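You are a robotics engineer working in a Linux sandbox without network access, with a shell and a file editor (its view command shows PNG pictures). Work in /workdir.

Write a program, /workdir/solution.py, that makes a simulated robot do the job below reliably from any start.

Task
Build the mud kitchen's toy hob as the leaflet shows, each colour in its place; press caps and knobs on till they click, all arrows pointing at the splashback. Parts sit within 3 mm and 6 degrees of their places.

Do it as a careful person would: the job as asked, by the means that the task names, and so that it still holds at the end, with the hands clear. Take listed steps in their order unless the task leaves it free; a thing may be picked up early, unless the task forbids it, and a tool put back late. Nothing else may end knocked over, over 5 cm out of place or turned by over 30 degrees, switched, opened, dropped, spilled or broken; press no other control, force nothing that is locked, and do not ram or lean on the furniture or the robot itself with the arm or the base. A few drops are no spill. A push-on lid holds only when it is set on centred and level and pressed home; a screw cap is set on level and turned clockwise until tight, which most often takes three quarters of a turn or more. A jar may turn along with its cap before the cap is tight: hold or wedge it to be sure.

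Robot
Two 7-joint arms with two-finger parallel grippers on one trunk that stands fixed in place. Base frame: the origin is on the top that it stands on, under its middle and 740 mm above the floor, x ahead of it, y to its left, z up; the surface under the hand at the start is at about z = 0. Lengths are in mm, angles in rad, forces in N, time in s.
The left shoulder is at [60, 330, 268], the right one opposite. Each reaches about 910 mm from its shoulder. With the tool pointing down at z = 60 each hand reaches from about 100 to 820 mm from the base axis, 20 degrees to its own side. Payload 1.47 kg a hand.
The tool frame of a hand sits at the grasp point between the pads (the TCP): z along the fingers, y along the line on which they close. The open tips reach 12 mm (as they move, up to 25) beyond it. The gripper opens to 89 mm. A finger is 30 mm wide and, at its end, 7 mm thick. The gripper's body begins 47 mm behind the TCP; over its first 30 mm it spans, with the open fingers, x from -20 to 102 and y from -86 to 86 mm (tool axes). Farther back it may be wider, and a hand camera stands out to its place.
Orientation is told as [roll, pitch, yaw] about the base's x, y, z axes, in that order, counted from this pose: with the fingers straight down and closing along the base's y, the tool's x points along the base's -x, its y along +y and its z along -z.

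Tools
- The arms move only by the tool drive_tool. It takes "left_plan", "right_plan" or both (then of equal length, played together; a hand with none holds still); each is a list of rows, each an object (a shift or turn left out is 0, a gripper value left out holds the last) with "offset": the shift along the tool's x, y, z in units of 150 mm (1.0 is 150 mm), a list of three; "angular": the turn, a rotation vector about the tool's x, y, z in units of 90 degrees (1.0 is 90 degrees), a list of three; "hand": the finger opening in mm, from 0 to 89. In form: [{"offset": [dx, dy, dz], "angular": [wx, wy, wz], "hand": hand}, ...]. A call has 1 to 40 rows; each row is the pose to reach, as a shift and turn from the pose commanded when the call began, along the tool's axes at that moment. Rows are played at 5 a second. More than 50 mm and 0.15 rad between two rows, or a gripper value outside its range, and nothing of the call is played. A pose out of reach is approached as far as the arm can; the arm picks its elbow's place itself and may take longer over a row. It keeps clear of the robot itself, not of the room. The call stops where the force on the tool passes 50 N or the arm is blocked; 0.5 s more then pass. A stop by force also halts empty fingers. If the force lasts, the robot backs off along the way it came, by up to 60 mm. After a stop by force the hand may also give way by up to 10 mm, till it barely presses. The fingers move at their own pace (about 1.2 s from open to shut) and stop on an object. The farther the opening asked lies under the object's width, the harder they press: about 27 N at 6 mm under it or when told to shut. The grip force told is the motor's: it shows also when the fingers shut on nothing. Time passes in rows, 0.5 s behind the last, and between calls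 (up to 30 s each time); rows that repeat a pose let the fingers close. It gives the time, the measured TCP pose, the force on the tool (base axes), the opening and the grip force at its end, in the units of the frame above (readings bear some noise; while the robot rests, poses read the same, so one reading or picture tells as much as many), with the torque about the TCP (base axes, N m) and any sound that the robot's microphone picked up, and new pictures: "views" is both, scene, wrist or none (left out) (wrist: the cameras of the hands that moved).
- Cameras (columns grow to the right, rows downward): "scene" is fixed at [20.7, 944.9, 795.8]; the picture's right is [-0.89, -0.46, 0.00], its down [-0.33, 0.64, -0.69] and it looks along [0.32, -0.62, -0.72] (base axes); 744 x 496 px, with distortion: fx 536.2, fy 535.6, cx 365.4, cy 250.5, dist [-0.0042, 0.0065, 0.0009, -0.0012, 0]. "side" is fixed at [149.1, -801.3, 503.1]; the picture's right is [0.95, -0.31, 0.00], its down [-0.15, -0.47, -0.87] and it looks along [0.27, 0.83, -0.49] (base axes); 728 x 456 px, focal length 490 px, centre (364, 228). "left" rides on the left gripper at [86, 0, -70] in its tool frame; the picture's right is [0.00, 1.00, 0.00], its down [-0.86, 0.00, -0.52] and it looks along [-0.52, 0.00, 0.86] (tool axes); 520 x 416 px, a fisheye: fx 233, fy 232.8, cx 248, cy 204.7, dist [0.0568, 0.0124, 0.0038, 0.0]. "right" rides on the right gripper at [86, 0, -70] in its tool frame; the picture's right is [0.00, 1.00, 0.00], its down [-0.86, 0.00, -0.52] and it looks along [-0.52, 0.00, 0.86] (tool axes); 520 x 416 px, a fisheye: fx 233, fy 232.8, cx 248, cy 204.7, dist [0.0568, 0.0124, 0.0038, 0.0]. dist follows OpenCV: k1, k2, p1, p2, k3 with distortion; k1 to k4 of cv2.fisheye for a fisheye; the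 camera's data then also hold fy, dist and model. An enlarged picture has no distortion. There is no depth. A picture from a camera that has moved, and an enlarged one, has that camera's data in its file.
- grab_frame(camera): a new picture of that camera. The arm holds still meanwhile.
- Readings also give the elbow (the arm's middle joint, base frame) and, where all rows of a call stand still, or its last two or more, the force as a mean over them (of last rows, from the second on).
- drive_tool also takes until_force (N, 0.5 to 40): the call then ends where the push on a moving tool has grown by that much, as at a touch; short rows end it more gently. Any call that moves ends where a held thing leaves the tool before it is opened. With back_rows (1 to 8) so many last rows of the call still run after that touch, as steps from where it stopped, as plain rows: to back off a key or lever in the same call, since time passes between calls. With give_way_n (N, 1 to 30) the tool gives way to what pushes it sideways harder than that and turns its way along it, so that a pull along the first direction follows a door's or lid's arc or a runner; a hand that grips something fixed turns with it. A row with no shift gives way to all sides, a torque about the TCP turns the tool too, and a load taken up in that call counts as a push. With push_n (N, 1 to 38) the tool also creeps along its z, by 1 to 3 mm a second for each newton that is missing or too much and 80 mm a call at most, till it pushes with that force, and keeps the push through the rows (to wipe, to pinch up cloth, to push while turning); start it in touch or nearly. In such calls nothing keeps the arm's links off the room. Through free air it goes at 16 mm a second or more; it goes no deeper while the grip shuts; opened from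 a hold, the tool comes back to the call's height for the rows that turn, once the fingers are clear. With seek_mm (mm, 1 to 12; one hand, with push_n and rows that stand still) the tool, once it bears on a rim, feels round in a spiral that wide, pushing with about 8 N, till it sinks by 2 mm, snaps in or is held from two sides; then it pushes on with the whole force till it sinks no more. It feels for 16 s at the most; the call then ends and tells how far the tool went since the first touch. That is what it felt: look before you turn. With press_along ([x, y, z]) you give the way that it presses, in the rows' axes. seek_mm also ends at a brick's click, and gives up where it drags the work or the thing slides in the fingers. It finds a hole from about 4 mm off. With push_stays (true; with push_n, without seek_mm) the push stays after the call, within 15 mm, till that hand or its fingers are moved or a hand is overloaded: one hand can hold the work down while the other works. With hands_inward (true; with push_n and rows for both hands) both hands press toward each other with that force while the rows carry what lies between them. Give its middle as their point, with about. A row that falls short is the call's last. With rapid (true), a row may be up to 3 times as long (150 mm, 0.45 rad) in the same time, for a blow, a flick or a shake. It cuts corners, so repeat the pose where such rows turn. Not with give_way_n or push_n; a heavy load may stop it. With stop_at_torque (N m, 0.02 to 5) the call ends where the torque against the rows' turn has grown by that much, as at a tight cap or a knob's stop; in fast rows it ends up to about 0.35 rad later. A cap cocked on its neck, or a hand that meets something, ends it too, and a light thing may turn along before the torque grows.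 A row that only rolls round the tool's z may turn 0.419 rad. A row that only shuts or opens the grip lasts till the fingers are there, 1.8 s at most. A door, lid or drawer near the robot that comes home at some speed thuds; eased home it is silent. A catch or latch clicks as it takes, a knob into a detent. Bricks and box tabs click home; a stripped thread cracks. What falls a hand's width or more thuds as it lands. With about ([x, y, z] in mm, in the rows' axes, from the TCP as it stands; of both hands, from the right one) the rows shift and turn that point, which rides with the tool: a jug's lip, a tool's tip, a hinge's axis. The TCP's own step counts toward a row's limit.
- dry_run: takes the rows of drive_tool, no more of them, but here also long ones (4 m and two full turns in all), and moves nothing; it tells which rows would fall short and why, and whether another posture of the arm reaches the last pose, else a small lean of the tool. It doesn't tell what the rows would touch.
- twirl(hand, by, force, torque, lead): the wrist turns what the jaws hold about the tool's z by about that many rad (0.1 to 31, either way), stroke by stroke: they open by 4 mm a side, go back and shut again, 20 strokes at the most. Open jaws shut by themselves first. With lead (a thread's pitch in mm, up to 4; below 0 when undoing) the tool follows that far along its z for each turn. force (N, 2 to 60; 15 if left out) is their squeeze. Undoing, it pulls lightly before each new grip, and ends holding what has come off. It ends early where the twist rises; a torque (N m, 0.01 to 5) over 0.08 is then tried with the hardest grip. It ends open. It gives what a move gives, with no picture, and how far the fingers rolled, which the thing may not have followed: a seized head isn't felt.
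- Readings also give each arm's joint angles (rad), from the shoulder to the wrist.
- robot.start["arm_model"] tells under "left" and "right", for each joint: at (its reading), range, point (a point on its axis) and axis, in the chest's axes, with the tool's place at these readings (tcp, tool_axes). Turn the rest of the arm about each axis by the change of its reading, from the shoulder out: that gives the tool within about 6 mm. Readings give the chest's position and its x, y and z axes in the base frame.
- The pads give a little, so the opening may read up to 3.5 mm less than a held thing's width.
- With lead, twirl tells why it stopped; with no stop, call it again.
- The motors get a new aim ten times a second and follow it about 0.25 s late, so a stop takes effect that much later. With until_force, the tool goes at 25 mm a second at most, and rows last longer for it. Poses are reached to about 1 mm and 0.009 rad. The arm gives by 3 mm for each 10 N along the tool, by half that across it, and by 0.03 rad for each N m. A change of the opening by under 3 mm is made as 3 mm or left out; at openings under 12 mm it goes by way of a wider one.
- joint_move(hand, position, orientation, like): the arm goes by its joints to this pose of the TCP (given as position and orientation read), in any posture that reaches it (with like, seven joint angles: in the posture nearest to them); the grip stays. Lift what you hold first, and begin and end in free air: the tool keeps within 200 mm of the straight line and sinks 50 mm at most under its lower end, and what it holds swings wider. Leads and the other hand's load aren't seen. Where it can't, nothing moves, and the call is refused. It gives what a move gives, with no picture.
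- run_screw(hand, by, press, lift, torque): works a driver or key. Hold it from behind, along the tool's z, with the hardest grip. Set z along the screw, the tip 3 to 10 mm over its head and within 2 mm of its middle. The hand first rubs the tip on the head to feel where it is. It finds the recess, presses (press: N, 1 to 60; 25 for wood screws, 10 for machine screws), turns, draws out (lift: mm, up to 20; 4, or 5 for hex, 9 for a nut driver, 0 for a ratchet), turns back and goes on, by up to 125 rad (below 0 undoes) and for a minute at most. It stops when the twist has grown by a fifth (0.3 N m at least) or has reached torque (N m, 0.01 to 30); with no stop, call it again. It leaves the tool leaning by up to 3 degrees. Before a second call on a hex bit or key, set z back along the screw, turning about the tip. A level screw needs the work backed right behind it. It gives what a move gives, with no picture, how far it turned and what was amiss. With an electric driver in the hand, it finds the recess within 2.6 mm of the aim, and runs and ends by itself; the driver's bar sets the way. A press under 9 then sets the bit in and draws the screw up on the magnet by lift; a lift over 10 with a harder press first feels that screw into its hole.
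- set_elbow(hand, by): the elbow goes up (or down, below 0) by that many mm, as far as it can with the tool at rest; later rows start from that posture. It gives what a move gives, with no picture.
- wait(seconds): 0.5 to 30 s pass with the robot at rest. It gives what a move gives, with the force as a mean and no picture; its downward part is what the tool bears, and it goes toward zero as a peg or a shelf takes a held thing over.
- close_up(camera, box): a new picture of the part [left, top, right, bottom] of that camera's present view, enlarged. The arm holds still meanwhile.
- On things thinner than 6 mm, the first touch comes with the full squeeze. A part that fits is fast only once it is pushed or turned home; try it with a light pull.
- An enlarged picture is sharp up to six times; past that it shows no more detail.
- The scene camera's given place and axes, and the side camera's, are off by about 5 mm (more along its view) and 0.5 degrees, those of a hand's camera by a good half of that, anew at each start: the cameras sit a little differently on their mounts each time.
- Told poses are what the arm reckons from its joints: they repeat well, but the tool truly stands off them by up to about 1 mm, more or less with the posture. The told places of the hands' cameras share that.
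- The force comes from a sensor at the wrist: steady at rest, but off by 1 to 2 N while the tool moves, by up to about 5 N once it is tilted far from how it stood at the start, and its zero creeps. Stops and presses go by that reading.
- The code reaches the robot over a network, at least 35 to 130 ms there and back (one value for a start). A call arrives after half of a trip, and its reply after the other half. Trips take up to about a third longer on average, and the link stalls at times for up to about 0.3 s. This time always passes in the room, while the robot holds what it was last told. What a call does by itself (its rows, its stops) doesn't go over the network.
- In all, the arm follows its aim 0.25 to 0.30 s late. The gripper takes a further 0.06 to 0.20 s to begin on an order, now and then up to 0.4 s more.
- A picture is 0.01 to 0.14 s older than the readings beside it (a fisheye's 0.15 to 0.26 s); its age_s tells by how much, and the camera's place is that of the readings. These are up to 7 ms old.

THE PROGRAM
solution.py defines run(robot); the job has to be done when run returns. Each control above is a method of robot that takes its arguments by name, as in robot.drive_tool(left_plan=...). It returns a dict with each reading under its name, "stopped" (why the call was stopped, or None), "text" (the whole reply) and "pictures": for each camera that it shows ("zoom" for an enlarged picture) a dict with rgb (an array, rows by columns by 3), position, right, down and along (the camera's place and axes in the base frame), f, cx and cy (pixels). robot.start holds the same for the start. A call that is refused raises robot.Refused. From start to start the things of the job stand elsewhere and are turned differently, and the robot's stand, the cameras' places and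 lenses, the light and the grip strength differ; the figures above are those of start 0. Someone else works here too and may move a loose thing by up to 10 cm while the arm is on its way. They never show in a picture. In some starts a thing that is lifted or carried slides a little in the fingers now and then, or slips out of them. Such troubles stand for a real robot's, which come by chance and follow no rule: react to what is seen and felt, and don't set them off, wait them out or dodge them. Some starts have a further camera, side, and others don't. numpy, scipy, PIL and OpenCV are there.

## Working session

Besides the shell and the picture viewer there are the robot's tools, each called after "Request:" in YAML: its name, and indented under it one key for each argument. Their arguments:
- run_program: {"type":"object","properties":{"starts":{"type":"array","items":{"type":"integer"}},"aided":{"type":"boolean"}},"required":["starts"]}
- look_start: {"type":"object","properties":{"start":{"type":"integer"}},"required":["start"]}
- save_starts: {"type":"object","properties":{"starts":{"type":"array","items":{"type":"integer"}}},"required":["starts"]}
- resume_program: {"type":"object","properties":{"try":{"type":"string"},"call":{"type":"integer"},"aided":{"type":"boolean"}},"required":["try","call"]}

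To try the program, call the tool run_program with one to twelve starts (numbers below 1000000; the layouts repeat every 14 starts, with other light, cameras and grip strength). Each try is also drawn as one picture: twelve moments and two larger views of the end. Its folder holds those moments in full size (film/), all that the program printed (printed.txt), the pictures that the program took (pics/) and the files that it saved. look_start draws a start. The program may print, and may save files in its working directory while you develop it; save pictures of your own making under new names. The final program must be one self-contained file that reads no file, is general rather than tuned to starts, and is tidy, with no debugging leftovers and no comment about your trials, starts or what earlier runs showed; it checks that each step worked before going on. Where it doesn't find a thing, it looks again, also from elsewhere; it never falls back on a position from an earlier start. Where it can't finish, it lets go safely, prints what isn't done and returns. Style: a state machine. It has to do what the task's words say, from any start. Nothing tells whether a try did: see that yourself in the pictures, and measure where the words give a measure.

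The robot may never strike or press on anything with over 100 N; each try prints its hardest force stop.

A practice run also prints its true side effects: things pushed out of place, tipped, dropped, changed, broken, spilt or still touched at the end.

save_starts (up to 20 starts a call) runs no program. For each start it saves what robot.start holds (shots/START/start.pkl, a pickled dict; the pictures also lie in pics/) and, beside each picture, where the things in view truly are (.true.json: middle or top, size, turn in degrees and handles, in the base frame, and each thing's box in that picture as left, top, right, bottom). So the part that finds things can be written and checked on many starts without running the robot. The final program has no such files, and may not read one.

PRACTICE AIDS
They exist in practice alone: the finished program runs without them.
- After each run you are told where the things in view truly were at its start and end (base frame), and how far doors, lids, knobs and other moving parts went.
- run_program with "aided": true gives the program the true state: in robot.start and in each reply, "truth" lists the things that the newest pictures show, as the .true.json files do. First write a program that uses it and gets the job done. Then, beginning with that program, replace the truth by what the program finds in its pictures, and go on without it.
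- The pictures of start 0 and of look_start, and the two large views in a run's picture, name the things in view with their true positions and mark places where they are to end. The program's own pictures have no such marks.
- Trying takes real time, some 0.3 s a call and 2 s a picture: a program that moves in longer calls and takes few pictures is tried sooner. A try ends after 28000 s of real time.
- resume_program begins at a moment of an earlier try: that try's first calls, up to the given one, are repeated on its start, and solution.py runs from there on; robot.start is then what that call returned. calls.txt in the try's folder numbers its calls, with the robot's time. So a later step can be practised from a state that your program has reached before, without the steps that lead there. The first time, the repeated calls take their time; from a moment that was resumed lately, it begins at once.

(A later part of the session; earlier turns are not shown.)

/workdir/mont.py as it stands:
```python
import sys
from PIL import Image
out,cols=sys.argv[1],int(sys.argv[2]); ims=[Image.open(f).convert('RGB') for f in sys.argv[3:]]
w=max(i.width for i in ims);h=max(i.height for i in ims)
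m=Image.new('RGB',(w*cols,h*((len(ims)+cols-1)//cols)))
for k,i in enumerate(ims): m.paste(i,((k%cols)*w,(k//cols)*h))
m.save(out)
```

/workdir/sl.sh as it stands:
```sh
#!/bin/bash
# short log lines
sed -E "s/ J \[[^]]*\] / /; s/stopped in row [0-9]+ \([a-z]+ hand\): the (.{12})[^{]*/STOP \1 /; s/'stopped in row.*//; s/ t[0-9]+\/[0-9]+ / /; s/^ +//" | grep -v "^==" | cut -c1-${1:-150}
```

Request:
run_program:
  starts: [197,202,215]

```text
start 197: the program ran to its end; ended at 340 s after 183 calls; force stops 0; side effects: none; picture: runs/016_start197/film.png
truly, at the start (base frame, mm): toy hob board middle [343.0, -144.0, 33.0], turned 91.0 degrees; red burner ring middle [564.0, -315.0, 7.0], turned -145.0 degrees; blue burner ring middle [539.0, -26.0, 7.0], turned 11.0 degrees; yellow burner ring middle [528.0, 114.0, 7.0], turned -89.0 degrees; green burner ring middle [587.0, -440.0, 7.0], turned -47.0 degrees; black pan support middle [431.0, 225.0, 24.0], turned -91.0 degrees; black pan support middle [443.0, -501.0, 24.0], turned -88.0 degrees; white knob panel middle [471.0, 333.0, 6.0], turned 4.0 degrees; red knob collar middle [235.0, -444.0, 4.0], turned -160.0 degrees; blue knob collar middle [273.0, 264.0, 4.0], turned -167.0 degrees; yellow knob collar middle [85.0, -51.0, 4.0], turned 20.0 degrees; green knob collar middle [140.0, -276.0, 4.0], turned 1.0 degrees; teal splashback middle [445.0, -625.0, 41.0], turned -11.0 degrees; black burner cap middle [269.0, 105.0, 7.0], turned -126.0 degrees; black burner cap middle [74.0, -248.0, 7.0], turned -71.0 degrees; black burner cap middle [402.0, -387.0, 7.0], turned -71.0 degrees
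truly, at the end (base frame, mm): toy hob board middle [343.0, -144.0, 33.0], turned 91.0 degrees; red burner ring middle [376.0, -221.0, 41.0], turned -127.0 degrees; blue burner ring middle [284.0, -223.0, 41.0], turned -19.0 degrees; yellow burner ring middle [281.0, -68.0, 41.0], turned -100.0 degrees; green burner ring middle [373.0, -65.0, 41.0], turned 9.0 degrees; black pan support middle [431.0, 225.0, 24.0], turned -91.0 degrees; black pan support middle [443.0, -501.0, 24.0], turned -88.0 degrees; white knob panel middle [471.0, 333.0, 6.0], turned 4.0 degrees; red knob collar middle [235.0, -444.0, 4.0], turned -160.0 degrees; blue knob collar middle [273.0, 264.0, 4.0], turned -167.0 degrees; yellow knob collar middle [85.0, -51.0, 4.0], turned 20.0 degrees; green knob collar middle [140.0, -276.0, 4.0], turned 1.0 degrees; teal splashback middle [445.0, -625.0, 41.0], turned -11.0 degrees; black burner cap middle [269.0, 105.0, 7.0], turned -126.0 degrees; black burner cap middle [74.0, -248.0, 7.0], turned -71.0 degrees; black burner cap middle [375.0, -221.0, 56.0], turned 11.0 degrees
cap: no one grip brings it to its place
cap: no one grip brings it to its place
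cap: no one grip brings it to its place
cap: no one grip brings it to its place
cap: no one grip brings it to its place
cap: no one grip brings it to its place
cap: no one grip brings it to its place
cap: no one grip brings it to its place
cap: no one grip brings it to its place
cap: no one grip brings it to its place
cap: no one grip brings it to its place
Not done: a cap isn't on; a cap isn't on; a cap isn't on; a pan support isn't on; a pan support isn't on; a splashback isn't on; a knob panel isn't on; a red collar isn't on; a blue collar isn't on; a yellow collar isn't on; a green collar isn't on; a knob isn't on; a knob isn't on; a knob isn't on; a knob isn't on.

start 202: the program ran to its end; ended at 928 s after 605 calls; force stops 0; side effects: none; picture: runs/016_start202/film.png
truly, at the start (base frame, mm): toy hob board middle [381.0, -245.0, 33.0], turned -88.0 degrees; red burner ring middle [520.0, -481.0, 7.0], turned -103.0 degrees; blue burner ring middle [21.0, -87.0, 7.0], turned -78.0 degrees; yellow burner ring middle [93.0, -190.0, 7.0], turned 114.0 degrees; green burner ring middle [428.0, -463.0, 7.0], turned -79.0 degrees; black pan support middle [444.0, 84.0, 24.0], turned -100.0 degrees; black pan support middle [463.0, -600.0, 24.0], turned -91.0 degrees; white knob panel middle [578.0, 232.0, 6.0], turned 178.0 degrees; red knob collar middle [186.0, -688.0, 4.0], turned -120.0 degrees; blue knob collar middle [291.0, 175.0, 4.0], turned 29.0 degrees; yellow knob collar middle [254.0, 47.0, 4.0], turned -94.0 degrees; green knob collar middle [174.0, -514.0, 4.0], turned -32.0 degrees; teal splashback middle [435.0, -725.0, 41.0], turned 1.0 degrees; black burner cap middle [244.0, -26.0, 7.0], turned -138.0 degrees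; black burner cap middle [150.0, -409.0, 7.0], turned -98.0 degrees; black burner cap middle [339.0, -473.0, 7.0], turned -104.0 degrees
truly, at the end (base frame, mm): toy hob board middle [381.0, -246.0, 33.0], turned -88.0 degrees; red burner ring middle [348.0, -169.0, 41.0], turned -14.0 degrees; blue burner ring middle [440.0, -166.0, 41.0], turned -125.0 degrees; yellow burner ring middle [446.0, -321.0, 41.0], turned 35.0 degrees; green burner ring middle [354.0, -325.0, 41.0], turned -31.0 degrees; black pan support middle [394.0, -167.0, 49.0], turned -88.0 degrees; black pan support middle [400.0, -324.0, 49.0], turned -88.0 degrees; white knob panel middle [268.0, -251.0, 40.0], turned 92.0 degrees; red knob collar middle [265.0, -143.0, 50.0], turned -36.0 degrees; blue knob collar middle [268.0, -215.0, 50.0], turned -42.0 degrees; yellow knob collar middle [270.0, -286.0, 50.0], turned -155.0 degrees; green knob collar middle [273.0, -358.0, 50.0], turned 18.0 degrees; teal splashback middle [510.0, -242.0, 55.0], turned 92.0 degrees; black burner cap middle [348.0, -169.0, 54.0], turned 134.0 degrees; black burner cap middle [354.0, -325.0, 56.0], turned -50.0 degrees; black burner cap middle [445.0, -322.0, 54.0], turned -76.0 degrees
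red collar: the fingers didn't get round it
red collar: not where it was seen
The hob is built.

start 215: the program ran to its end; ended at 2296 s after 946 calls; force stops 0; side effects: none; picture: runs/016_start215/film.png
truly, at the start (base frame, mm): toy hob board middle [356.0, 208.0, 33.0], turned -91.0 degrees; red burner ring middle [475.0, -20.0, 7.0], turned 93.0 degrees; blue burner ring middle [146.0, 235.0, 7.0], turned -99.0 degrees; yellow burner ring middle [409.0, 440.0, 7.0], turned -78.0 degrees; green burner ring middle [134.0, 85.0, 7.0], turned 97.0 degrees; black pan support middle [413.0, 580.0, 24.0], turned -88.0 degrees; black pan support middle [496.0, -154.0, 24.0], turned -73.0 degrees; white knob panel middle [220.0, 721.0, 6.0], turned 7.0 degrees; red knob collar middle [136.0, -21.0, 4.0], turned -91.0 degrees; blue knob collar middle [100.0, 621.0, 4.0], turned 180.0 degrees; yellow knob collar middle [43.0, 471.0, 4.0], turned -112.0 degrees; green knob collar middle [181.0, -191.0, 4.0], turned 53.0 degrees; teal splashback middle [379.0, -292.0, 41.0], turned -6.0 degrees; black burner cap middle [229.0, 446.0, 7.0], turned 54.0 degrees; black burner cap middle [248.0, -24.0, 7.0], turned -41.0 degrees; black burner cap middle [403.0, -9.0, 7.0], turned -24.0 degrees
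truly, at the end (base frame, mm): toy hob board middle [356.0, 209.0, 33.0], turned -90.0 degrees; red burner ring middle [326.0, 287.0, 41.0], turned 154.0 degrees; blue burner ring middle [418.0, 286.0, 41.0], turned -28.0 degrees; yellow burner ring middle [417.0, 130.0, 41.0], turned -122.0 degrees; green burner ring middle [325.0, 130.0, 41.0], turned 151.0 degrees; black pan support middle [372.0, 286.0, 49.0], turned 90.0 degrees; black pan support middle [371.0, 131.0, 49.0], turned -90.0 degrees; white knob panel middle [243.0, 209.0, 40.0], turned -91.0 degrees; red knob collar middle [244.0, 318.0, 50.0], turned -63.0 degrees; blue knob collar middle [243.0, 246.0, 50.0], turned 96.0 degrees; yellow knob collar middle [243.0, 173.0, 50.0], turned 127.0 degrees; green knob collar middle [242.0, 102.0, 50.0], turned 5.0 degrees; teal splashback middle [485.0, 208.0, 55.0], turned 89.0 degrees; black burner cap middle [326.0, 287.0, 56.0], turned 13.0 degrees; black burner cap middle [324.0, 131.0, 54.0], turned -17.0 degrees; black burner cap middle [416.0, 130.0, 54.0], turned 10.0 degrees
d no way there; nothing moved
joint_move was refused: it found no way there; nothing moved
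joint_move was refused: it found no way there; nothing moved
knob: no one grip brings it to its place
joint_move was refused: it found no way there; nothing moved
joint_move was refused: it found no way there; nothing moved
knob: no one grip brings it to its place
joint_move was refused: it found no way there; nothing moved
joint_move was refused: it found no way there; nothing moved
joint_move was refused: it found no way there; nothing moved
joint_move was refused: it found no way there; nothing moved
joint_move was refused: it found no way there; nothing moved
knob: no one grip brings it to its place
joint_move was refused: it found no way there; nothing moved
joint_move was refused: it found no way there; nothing moved
joint_move was refused: it found no way there; nothing moved
joint_move was refused: it found no way there; nothing moved
joint_move was refused: it found no way there; nothing moved
knob: no one grip brings it to its place
joint_move was refused: it found no way there; nothing moved
joint_move was refused: it found no way there; nothing moved
knob: no one grip brings it to its place
joint_move was refused: it found no way there; nothing moved
joint_move was refused: it found no way there; nothing moved
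joint_move was refused: it found no way there; nothing moved
joint_move was refused: it found no way there; nothing moved
joint_move was refused: it found no way there; nothing moved
knob: no one grip brings it to its place
joint_move was refused: it found no way there; nothing moved
joint_move was refused: it found no way there; nothing moved
joint_move was refused: it found no way there; nothing moved
joint_move was refused: it found no way there; nothing moved
joint_move was refused: it found no way there; nothing moved
knob: no one grip brings it to its place
joint_move was refused: it found no way there; nothing moved
joint_move was refused: it found no way there; nothing moved
knob: no one grip brings it to its place
joint_move was refused: it found no way there; nothing moved
joint_move was refused: it found no way there; nothing moved
joint_move was refused: it found no way there; nothing moved
joint_move was refused: it found no way there; nothing moved
joint_move was refused: it found no way there; nothing moved
joint_move was refused: it found no way there; nothing moved
knob: no one grip brings it to its place
Not done: a knob isn't on.
```

```bash
cd /workdir; ./sum.sh 016
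```

```text
016_start197 t340/347 min ratings {'look': 0.88, 'board': 0.93, 'in': 0.74, 'check': 0.82} press T0
  264:cap: no one grip brings it to its place
  268:cap: no one grip brings it to its place
  272:cap: no one grip brings it to its place
  276:cap: no one grip brings it to its place
  280:cap: no one grip brings it to its place
  284:cap: no one grip brings it to its place
  288:cap: no one grip brings it to its place
  292:cap: no one grip brings it to its place
  296:cap: no one grip brings it to its place
  300:cap: no one grip brings it to its place
  304:cap: no one grip brings it to its place
016_start202 t928/866 min ratings {'look': 0.0, 'board': 0.54, 'in': 0.86, 'check': 0.74} press T17 T15 T15 T17 T17 T17 T0
  286:cap seek [0.6, -1.2, -0.2]
  491:splashback seek [-0.1, -0.5, -7.0]
  559:red collar: the fingers didn't get round it
  566:red collar: not where it was seen
  862:knob seek [0.6, -1.8, -9.6]
016_start215 t2296/2334 min ratings {'look': 0.0, 'board': 0.78, 'in': 0.77, 'check': 0.77} press T1 T16 T15 T16 T17 T8
  75:red ring: the fingers didn't get round it
  82:red ring: not where it was seen
  388:cap seek [0.2, 1.2, 0.0]
  437:cap seek [0.9, 1.3, 0.1]
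  481:pan support slid 0.94 (-2.8 0.1 -0.8|0.1 0.0 -0.1)
  758:knob: no one grip brings it to its place
  855:knob seek [-2.8, -2.0, -1.1]
  923:knob right hand out of reach, approached as far as the arm can: row 11 (row 11: the arm would m
  924:knob: no one grip brings it to its place
  940:knob right hand out of reach, approached as far as the arm can: row 11 (row 11: the arm would m
  947:knob left hand out of reach, approached as far as the arm can: row 12 (row 12: the arm would me
  954:knob right hand out of reach, approached as far as the arm can: row 10 (row 10: the arm would m
  960:knob left hand out of reach, approached as far as the arm can: row 12 (row 12: the arm would me
  961:knob: no one grip brings it to its place
  971:knob right hand out of reach, approached as far as the arm can: row 10 (row 10: the arm would m
  984:knob right hand out of reach, approached as far as the arm can: row 11 (row 11: the arm would m
  991:knob left hand out of reach, approached as far as the arm can: row 12 (row 12: the arm would me
  998:knob right hand out of reach, approached as far as the arm can: row 12 (row 12: the arm would m
  1005:knob left hand out of reach, approached as far as the arm can: row 11 (row 11: the arm would me
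  1006:knob: no one grip brings it to its place
  1015:knob right hand out of reach, approached as far as the arm can: row 11 (row 11: the arm would m
  1028:knob right hand out of reach, approached as far as the arm can: row 12 (row 12: the arm would m
  1035:knob: no one grip brings it to its place
  1045:knob right hand out of reach, approached as far as the arm can: row 12 (row 12: the arm would m
  1058:knob right hand out of reach, approached as far as the arm can: row 11 (row 11: the arm would m
```

```bash
cd /workdir; sed -n '255,268p' runs/016_start197/log.txt | ./sl.sh 200; echo; sed -n '893,946p' runs/016_start215/log.txt | sed -E 's/ t[0-9]+\/[0-9]+ / /; s/^ +//; s/ F \[[^]]*\] g [0-9. ]*/ /' | cut -c1-210
```

```text
#177 drive r n3  [375.4, -220.6, 140.4] F [0.2, 0.6, -0.3] g 0.0 17.5  
#178 drive r n1  [375.4, -220.6, 140.4] F [0.0, 0.3, -0.3] g 60.5 0.1  
board 0.98 (343.0 -143.5 0.2|-0.1 0.0 -179.1)
check 0.89 (-0.0 0.0 0.9|-0.1 -0.1 -99.8)
##### cap (74.0 -247.5 0.0|0.0 0.0 3.2)
!!!! no one grip brings it to its place
spot 4.55 (230.0 -533.5 0.0|0.0 0.0 0.0)
!!!! no one grip brings it to its place

touch (0.1 -0.5 1.1|-0.2 0.1 -0.0)
== release
#569 drive l n1  [243.6, 173.9, 95.2] J [0.41 0.36 0.43]  
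#570 drive l n4  [242.9, 174.3, 120.2] J [0.39 0.34 0.43]  
#571 drive l n3  [243.5, 174.2, 160.2] J [0.35 0.3  0.43]  
== check
board 0.92 (355.9 209.3 -0.3|0.1 -0.1 -0.7)
check 0.95 (0.5 0.1 1.8|0.0 -0.0 -0.2)
== press
#574 drive l n1  [243.5, 174.1, 160.1] J [0.35 0.3  0.43]  
#575 drive l n5  [242.8, 174.6, 115.7] J [0.4  0.34 0.44]  
#576 drive l n8 {'until_force': 4} [243.1, 174.7, 107.2] J [0.4  0.34 0.44] stopped in row 7 (left hand): the force on the tool changed by as much as w {'stopped in row 7 (left hand)': "the force on the tool ch
#577 drive l n2  [243.4, 174.2, 105.9] J [0.41 0.35 0.44]  {'heard': 'snap'}
pressed True [-4.   1.7  8.2] -1.3
#578 drive l n4  [243.0, 174.7, 117.2] J [0.39 0.34 0.44]  
#579 drive l n3  [242.6, 174.2, 160.0] J [0.35 0.29 0.44]  
#580 drive l n1  [242.7, 174.1, 160.0] J [0.35 0.29 0.44]  
== check
board 0.93 (355.9 209.3 -0.1|0.1 -0.1 -0.7)
check 0.98 (0.2 0.1 0.6|-0.0 -0.1 -0.2)
== next_step
== choose_part
##### knob (-13.1 -142.9 0.0|0.0 0.0 -7.0)
== approach
#583 drive l n13  [364.3, 70.2, 279.6] J [0.43 0.13 0.58]  
#584 joint l n0  [406.1, 529.3, 279.6] J [0.   0.   1.57]  
#585 joint l n0  [-8.7, 723.8, 280.3] J [-0.04 -0.01  1.58]  
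#586 joint r n0  [407.8, -527.3, 280.0] J [-0.    0.    2.06]  
#587 joint r n0  [361.0, -67.0, 279.4] J [0.04 0.01 2.06]  
#588 drive r n16  [3.8, 21.0, 280.2] J [0.46 0.21 1.87]  
right hand out of reach, approached as far as the arm can: row 11 (row 11: the arm would meet the robot's body; short by 7.0 mm and 0.017 rad)
!!!! no one grip brings it to its place
== choose_spot
spot 2.08 (200.0 -0.7 0.0|0.0 0.0 -90.0)
== approach
#589 joint r n0  [396.0, -112.5, 279.8] J [0.02 0.   1.57]  
#590 joint r n0  [392.7, -550.8, 279.6] J [0.02 0.01 1.57]  
#591 joint r n0  [-8.9, -724.5, 279.5] J [-0.04 -0.01  1.58]  
#592 joint l n0  [393.7, 551.2, 279.9] J [-0.02 -0.01  0.74]  
#593 joint l n0  [396.5, 113.6, 280.0] J [0.03 0.01 0.73]  
#594 joint l n0  [-3.3, -65.1, 279.6] J [0.05 0.02 0.72]  
#595 joint l n0  [396.1, 113.1, 279.9] J [0.02 0.   1.57]  
#596 joint l n0  [392.6, 551.4, 279.4] J [0.03 0.01 1.57]  
#597 joint l n0  [-8.4, 724.2, 280.0] J [-0.04 -0.01  1.58]  
#598 joint r n0  [407.9, -526.7, 280.0] J [-0.    0.    1.89]  
#599 joint r n0  [362.7, -68.3, 279.5] J [0.03 0.01 1.88]  
#600 drive r n16  [0.3, 21.9, 280.1] J [0.47 0.21 1.69]  
right hand out of reach, approached as far as the arm can: row 11 (row 11: the arm would meet the robot's body; short by 5.0 mm and 0.017 rad)
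#601 joint r n0  [394.0, -110.7, 279.7] J [-0.   -0.    1.58]  
#602 joint r n0  [394.1, -550.3, 279.7] J [0.01 0.   1.57]  
#603 joint r n0  [-9.4, -723.2, 280.0] J [-0.04 -0.01  1.58]  
#604 joint l n0  [391.9, 553.2, 279.8] J [0.01 0.01 2.29]  
#605 joint l n0  [397.6, 116.4, 280.4] J [0.04 0.01 2.29]  
#606 drive l n15  [5.9, -61.8, 279.1] J [0.56 0.18 2.14]  
```

```bash
cd /workdir; sed -n '66,83p' runs/016_start215/log.txt | ./sl.sh 130; grep -n "#####" runs/016_start215/log.txt | head -2;  sed -n '548,567p' runs/016_start202/log.txt | ./sl.sh 130 | grep -v dry; grep -n "#####.*red collar" runs/016_start202/log.txt; python3 mont.py pics/a.png 1 shots/1/pics/000_scene.png
```

```text
#56 dry every row is in reach
plan left lean -0.0 turns -3.98 -2.12 0.63 0
#57 drive l n11  [475.3, -20.9, 99.7] F [0.2, 0.1, 0.2] g 70.0 0.0  
look 0.96 (475.5 -19.1 0.0|0.0 0.0 -4.1) (0.2 1.3 0.0|0.0 0.0 0.0)
#60 drive l n5  [474.7, -19.2, 69.5] F [-0.1, 0.0, 0.3] g 70.0 0.1  
#61 drive l n11 {'until_force': 8} [476.2, -20.6, 30.7] F [0.4, 0.7, 1.5] g 70.0 0.3 STOP force on the {
#62 drive l n7  [474.7, -19.1, 99.1] F [-0.1, 0.1, 0.2] g 70.0 0.1  
!!!! the fingers didn't get round it
#63 dry every row is in reach
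plan left lean -0.0 turns 35.9 -2.12 0.69 1
#64 drive l n11  [475.9, -19.0, 98.9] F [-0.1, -0.1, 0.2] g 70.0 0.0  
look 0.0 (475.5 -19.1 0.0|0.0 0.0 -4.1) (0.0 0.0 0.0|0.0 0.0 0.0)
!!!! not where it was seen
62:##### red ring (475.2 -20.4 0.0|0.0 0.0 -4.1)
125:##### red ring (454.7 -75.1 0.0|0.0 0.0 10.4)
plan right lean -0.0 turns 3.44 -40.29 0.65 0
#350 drive r n10  [187.5, -688.2, 101.2] F [-0.1, 1.1, 0.3] g 60.4 0.1  
look 0.97 (186.3 -688.1 0.0|0.0 0.0 12.8) (0.1 0.2 0.0|0.0 0.0 -0.0)
#353 drive r n5  [186.5, -688.2, 71.0] F [0.0, 1.1, 0.3] g 53.2 0.0  
#354 drive r n10 {'until_force': 8} [186.5, -688.2, 26.1] F [0.1, 0.9, 0.3] g 53.2 0.1  
#355 drive r n1  [186.5, -688.2, 26.1] F [0.2, 1.1, 0.3] g 31.2 0.1  
#356 drive r n1  [186.5, -688.2, 26.0] F [0.0, 1.0, 0.3] g 53.2 0.1  
#357 drive r n8  [186.9, -688.0, 101.1] F [0.0, 1.1, 0.3] g 53.2 0.0  
!!!! the fingers didn't get round it
plan right lean -0.0 turns 33.42 -40.29 0.7 1
#359 drive r n9  [187.0, -688.1, 100.8] F [0.0, 1.0, 0.0] g 60.4 0.2  
look 0.0 (186.3 -688.1 0.0|0.0 0.0 12.8) (-0.0 0.0 0.0|0.0 0.0 -0.0)
!!!! not where it was seen
542:##### red collar (186.2 -688.3 0.0|0.0 0.0 12.8)
596:##### red collar (131.5 -737.3 0.0|0.0 0.0 -2.4)
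```

View /workdir/shots/1/pics/000_scene.png

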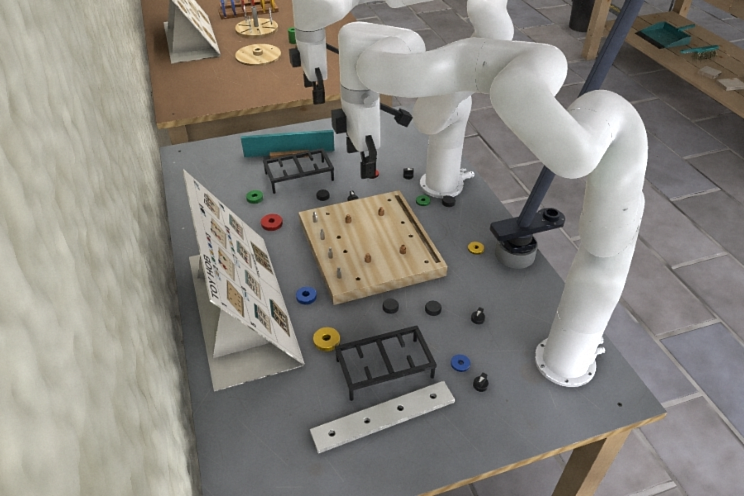

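```bash
cd /workdir; f(){ sed -n "$2p" runs/016_start$1/log.txt | grep -E "^(touch|check|in hand|board)|seek|heard" | sed -E "s/.*(seek_mm).*(touch.: [^]]*.).*(hand..: .{40}).*/  \1 \2 \3/; s/.*heard.*/  snap/" | cut -c1-130; echo; }; f 202 278,300; f 215 380,402; f 215 429,450; f 215 846,870; f 202 484,500; grep -h "^touch" runs/016*/log.txt | wc -l; grep -n "^board 0.5" -B3 runs/016_start202/log.txt | cut -c1-100
```

```text
in hand 0.89 (-0.6 -0.3 -0.0|0.0 0.0 -0.0)
board 0.98 (380.7 -245.1 0.2|-0.1 0.1 2.5)
touch (0.0 -0.3 6.5|-0.1 0.1 0.0)
  seek_mm touch': [0.6, -1.2, -0.2] hand)': 'it sank and bears again, or is held fro
touch (1.4 -0.3 1.4|0.2 0.2 0.5)
board 0.96 (381.1 -246.1 -0.2|-0.2 0.2 2.3)
check 0.93 (-0.5 -0.2 1.6|-0.1 0.0 -59.4)
  snap

in hand 0.86 (-0.2 0.7 -1.0|0.0 0.1 -0.0)
board 0.97 (356.3 209.2 -0.2|-0.0 0.0 -1.2)
touch (-0.1 -0.1 5.9|-0.1 -0.2 0.0)
  seek_mm touch': [0.2, 1.2, 0.0] hand)': 'it sank and bears again, or is held fro
touch (0.4 0.5 0.8|-0.6 0.3 -0.3)
board 0.97 (357.0 209.9 -0.2|0.0 -0.0 -1.1)
check 0.94 (-0.9 0.1 0.6|1.1 0.9 19.6)
  snap

in hand 0.85 (0.4 0.5 -0.4|-0.0 -0.0 0.0)
board 0.95 (356.6 209.7 -0.3|0.0 -0.1 -1.1)
touch (-0.1 -0.5 6.8|0.0 -0.1 0.0)
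  seek_mm touch': [0.9, 1.3, 0.1] hand)': 'it sank and bears again, or is held fro
touch (1.1 0.3 1.4|-0.4 0.1 -0.5)
board 0.98 (358.1 211.1 -0.3|0.1 -0.0 -0.9)
check 0.86 (-0.6 -0.2 1.1|1.5 1.4 19.4)

in hand 0.88 (-0.4 1.1 -0.2|0.0 -0.2 -0.0)
board 0.8 (358.3 211.0 0.8|-0.6 0.0 -0.6)
touch (-0.4 -1.0 7.8|-0.1 -0.2 -0.1)
  seek_mm touch': [-2.8, -2.0, -1.1] hand)': 'it sank and bears again, or is held fro
touch (-2.6 -2.2 -0.6|0.4 -0.6 -0.3)
board 0.91 (355.8 209.5 -0.3|0.0 0.0 -0.7)
check 0.97 (0.2 -0.3 0.8|0.0 -0.0 -0.3)

in hand 0.92 (-0.0 0.3 -1.2|-0.0 0.4 -0.1)
board 0.89 (381.3 -246.3 0.1|-0.0 0.2 2.2)
touch (-0.1 -0.2 7.0|0.1 -0.2 -0.1)
  seek_mm touch': [-0.1, -0.5, -7.0] hand)': 'it sank and bears again, or is held fro
touch (-3.1 0.0 -1.3|0.5 1.9 -0.1)
board 0.85 (381.4 -246.3 0.1|-0.1 0.2 2.2)
check 0.97 (-1.1 0.0 -0.7|0.5 0.8 -0.0)

88
854-   #554 t860/782 drive r n6 {'until_force': 8} [274.6, -286.0, 117.0] F [-0.3, 0.4, -0.1] g 12.2
855-== line_up
856-in hand 0.94 (-0.5 0.8 0.6|-0.0 -0.7 0.1)
857:board 0.54 (380.1 -245.0 0.3|-0.5 0.1 2.0)
```

```bash
cd /workdir && wc -l dev/*.py && cat dev/arm.py
```

```text
   189 dev/arm.py
    95 dev/arm0.py
     9 dev/build.py
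    11 dev/data.py
    14 dev/dbg.py
    38 dev/e1.py
    21 dev/e2.py
    20 dev/e3.py
    14 dev/e4.py
     8 dev/e5.py
    32 dev/f0.py
    17 dev/f1.py
    26 dev/f2.py
   210 dev/find.py
   169 dev/geo.py
    46 dev/hooks.py
   447 dev/job.py
    20 dev/kin0.py
     0 dev/kit.py
    11 dev/m7.py
    13 dev/m8.py
    72 dev/metro.py
    27 dev/metro2.py
    26 dev/metro3.py
    25 dev/metro4.py
    13 dev/metro5.py
    30 dev/metro6.py
   201 dev/model.py
    26 dev/p1.py
    14 dev/p2.py
   116 dev/plan.py
    22 dev/rep.py
   235 dev/track.py
    15 dev/util.py
    38 dev/x0.py
  2270 total
from find import *  # dev
# ---------------------------------------------------------------- an arm

OPEN = 89.0
ROW_SHIFT, ROW_TURN = 45.0, 0.135
INNER_RADIUS = ((1.0, 1.5), (270, 190))     # how far routes keep off the arm's column, by azimuth toward the mast
STATION_RADIUS, STATION_HEIGHT = 400.0, 280.0
TOOL_AT_REST = np.diag([-1.0, 1.0, -1.0])


def tool_pose(position, heading, lean=0.0):
    """Fingers down, the camera's side toward heading, the wrist leaning that way by lean."""
    return flat(*position, heading) @ frame(rotvec=(0, lean, 0)) @ np.diag([1, -1, -1, 1])


def heading_of(tool):
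    return np.arctan2(tool[0, 1], -tool[1, 1])


def lean_of(tool):
    return np.arcsin(-tool[2, 0])


def rows_between(start, end, shift):
    """Poses on the straight way to end, at most shift apart."""
    way = inverse(start) @ end
    offset, turn = way[:3, 3], rotvec_of(way)
    count = int(np.ceil(max(np.linalg.norm(offset) / shift, np.linalg.norm(turn) / ROW_TURN, 1)))
    return [start @ frame(offset * k / count, turn * k / count) for k in range(1, count + 1)]


class Arm:
    """One arm with its gripper and camera. Its turn is the tool's heading less the arm's azimuth."""

    def __init__(self, robot, side):
        self.robot, self.side, self.reading = robot, side, robot.start
        self.shoulder = np.add(robot.start["chest position"], robot.start["arm_model"][side]["point"][0])
        self.outward = np.sign(self.shoulder[1])
        self.aim = self.pose
        self.mount = None
        self.sounds = []

    def call(self, control, **arguments):
        """Runs a control of the robot and tells whether it was played to its end."""
        try:
            self.reading = getattr(self.robot, control)(**arguments)
        except self.robot.Refused as refusal:
            print(f"{control} was refused: {refusal}")
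            return False
        self.sounds.append(str(self.reading.get("heard", "")))
        return not self.reading["stopped"]

    def read(self, name):
        return self.reading[f"{self.side}_{name}"]

    @property
    def pose(self):
        pose = frame(self.read("position"))
        pose[:3, :3] = Rotation.from_euler("xyz", self.read("orientation")).as_matrix() @ TOOL_AT_REST
        return pose

    def polar(self, point):
        dx, dy = point[:2] - self.shoulder[:2]
        return np.arctan2(dy, dx), np.hypot(dx, dy)

    def turn_at(self, tool):
        return wrap(heading_of(tool) - self.polar(tool[:3, 3])[0])

    def station(self, azimuth, radius, z, turn):
        x, y = self.shoulder[:2] + radius * np.array([np.cos(azimuth), np.sin(azimuth)])
        return tool_pose((x, y, z), azimuth + turn)

    def strain(self, tool):
        """0 for an easy pose, 1 at the limit of the arm's reach or of its wrist's turn."""
        wrist = carry(tool, (0, 0, -270))
        azimuth, radius = self.polar(wrist)
        to_other_column = np.linalg.norm(wrist[:2] - self.shoulder[:2] * (1, -1))
        return max(0, (np.linalg.norm(wrist - self.shoulder) - 600) / 90, (250 - radius) / 60,
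                   (320 - to_other_column) / 100,
                   (abs(wrap(heading_of(tool) - azimuth)) - 1.6) / 1.0, (abs(azimuth) - 1.7) / 0.5)

    def route(self, start, end, z):
        """Poses from start up to z, across in front of the column, and down to end."""
        (from_azimuth, from_radius), (to_azimuth, to_radius) = (self.polar(p[:3, 3]) for p in (start, end))
        share = np.linspace(0, 1, 400)
        sweep = np.clip(abs(to_azimuth - from_azimuth), 1e-3, 2.2)
        straight = np.sin(sweep) / (np.sin((1 - share) * sweep) / from_radius + np.sin(share * sweep) / to_radius)
        azimuth = from_azimuth + (to_azimuth - from_azimuth) * share
        inner = np.minimum.reduce([from_radius + 600 * share, to_radius + 600 * (1 - share),
                                   np.interp(-self.outward * azimuth, *INNER_RADIUS)])
        radius = np.maximum(straight, inner)
        path = np.column_stack([self.shoulder[0] + radius * np.cos(azimuth),
                                self.shoulder[1] + radius * np.sin(azimuth),
                                np.interp(share, (0, 1), (max(z, start[2, 3]), max(z, end[2, 3]))),
                                azimuth + np.interp(share, (0, 1), (self.turn_at(start), self.turn_at(end))),
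                                np.interp(share, (0, 1), (lean_of(start), lean_of(end)))])
        steps = np.abs(np.diff(path, axis=0))
        effort = np.maximum(np.linalg.norm(steps[:, :3], axis=1) / ROW_SHIFT,
                            np.linalg.norm(steps[:, 3:], axis=1) / ROW_TURN)
        effort = np.concatenate([[0], np.cumsum(effort + 1e-6)])
        marks = np.linspace(0, effort[-1], int(effort[-1]) + 2)
        across = [tool_pose(row[:3], *row[3:]) for row in
                  np.column_stack([np.interp(marks, effort, column) for column in path.T])]
        up, down = rows_between(start, across[0], 25), rows_between(across[-1], end, 25)
        return [*up, across[0], *across[1:], across[-1], *down]

    def plan(self, poses, gap=None):
        ways = [inverse(self.aim) @ pose for pose in poses]
        return {self.side + "_plan": [
            {"offset": (way[:3, 3] / 150).tolist(), "angular": (rotvec_of(way) / (np.pi / 2)).tolist(),
             **({} if gap is None else {"hand": float(gap)})} for way in ways]}

    def reaches(self, *legs):
        """Whether the arm could follow these lists of poses, one after the other."""
        rows = 40 // len(legs)
        poses = [pose for leg in legs for pose in leg[::-int(np.ceil(len(leg) / rows))][::-1]]
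        return "fall short" not in self.robot.dry_run(**self.plan(poses))["text"]

    def drive(self, poses, gap=None, **options):
        """Moves through the poses and tells whether it reached the last."""
        poses = list(poses)
        while poses:
            ways = [inverse(self.aim) @ pose for pose in poses[:40]]
            count = next((k for k, way in enumerate(ways) if np.linalg.norm(rotvec_of(way)) > 2.9), len(ways))
            played = self.call("drive_tool", **self.plan(poses[:count], gap), **options)
            self.aim, poses = poses[count - 1], poses[count:]
            miss = inverse(self.aim) @ self.pose
            if not played or np.linalg.norm(miss[:3, 3]) > 4 or np.linalg.norm(rotvec_of(miss)) > 0.04:
                self.aim = self.pose
                return False
            self.aim = self.aim @ frame(0.25 * miss[:3, 3], 0.25 * rotvec_of(miss))
        return True

    def travel(self, end, z, gap=None):
        return self.drive([*self.route(self.aim, end, z), end], gap)

    def move(self, end, shift=25, gap=None, **options):
        return self.drive([*rows_between(self.aim, end, shift), end], gap, **options)

    def bear(self, aim):
        """Takes a new aim while it presses on something, where the tool stays behind its aim."""
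        played = self.call("drive_tool", **self.plan(rows_between(self.aim, aim, 6) + [aim]))
        self.aim = aim if played else self.pose

    def seek(self):
        """Feels round for the hole under a held part and lets the part sink in."""
        self.call("drive_tool", **self.plan([self.aim] * 3), push_n=6, seek_mm=4, press_along=(-self.aim[2, :3]).tolist())
        self.aim = self.pose

    def rise(self, by, gap=None):
        return self.move(raised(self.aim, by), gap=gap)

    def set_gap(self, gap):
        self.drive([self.aim], gap)

    def unwind(self, azimuth, turn):
        """Goes by the joints to a high station, into the posture with the elbow up."""
        tool = self.station(azimuth, STATION_RADIUS, STATION_HEIGHT, turn)
        like = (-self.outward * azimuth, -0.3, 0, 2.2, 0, 1.25, self.outward * turn)
        angles = Rotation.from_matrix(tool[:3, :3] @ TOOL_AT_REST).as_euler("xyz")
        played = self.call("joint_move", hand=self.side, position=tool[:3, 3].tolist(),
                           orientation=angles.tolist(), like=[float(q) for q in like])
        self.aim = self.pose
        if not played:
            self.travel(tool, STATION_HEIGHT)

    def swing(self, azimuth, turn):
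        """Draws the hand up and in, and swings round to a high station."""
        start, radius = self.polar(self.aim[:3, 3])
        if self.aim[2, 3] < STATION_HEIGHT - 20 or abs(radius - STATION_RADIUS) > 60:
            self.travel(self.station(start, STATION_RADIUS, STATION_HEIGHT, self.turn_at(self.aim)), STATION_HEIGHT)
        for stop in np.linspace(start, azimuth, int(abs(azimuth - start) / 1.7) + 2)[1:]:
            self.unwind(stop, turn)

    def view_of(self, picture):
        return View(picture, self.mount, [Body(gripper_solids(self.read("finger_gap"), 1.5), self.pose)])

    def look(self):
        return self.view_of(self.robot.grab_frame(camera=self.side)["pictures"][self.side])

    def study(self, points):
        """A picture and an enlargement of the part of it that shows the points."""
        view = self.look()
        pixels = view.project(points)
        middle, half = (pixels.min(0) + pixels.max(0)) / 2, max(np.ptp(pixels, axis=0).max() / 2 + 10, 45)
        half = min(half, view.size.min() / 2)
        middle = np.clip(middle, half, view.size - half)
        box = [int(edge) for edge in (*(middle - half), *(middle + half))]
        return [view, self.view_of(self.robot.close_up(camera=self.side, box=box)["pictures"]["zoom"])]
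```

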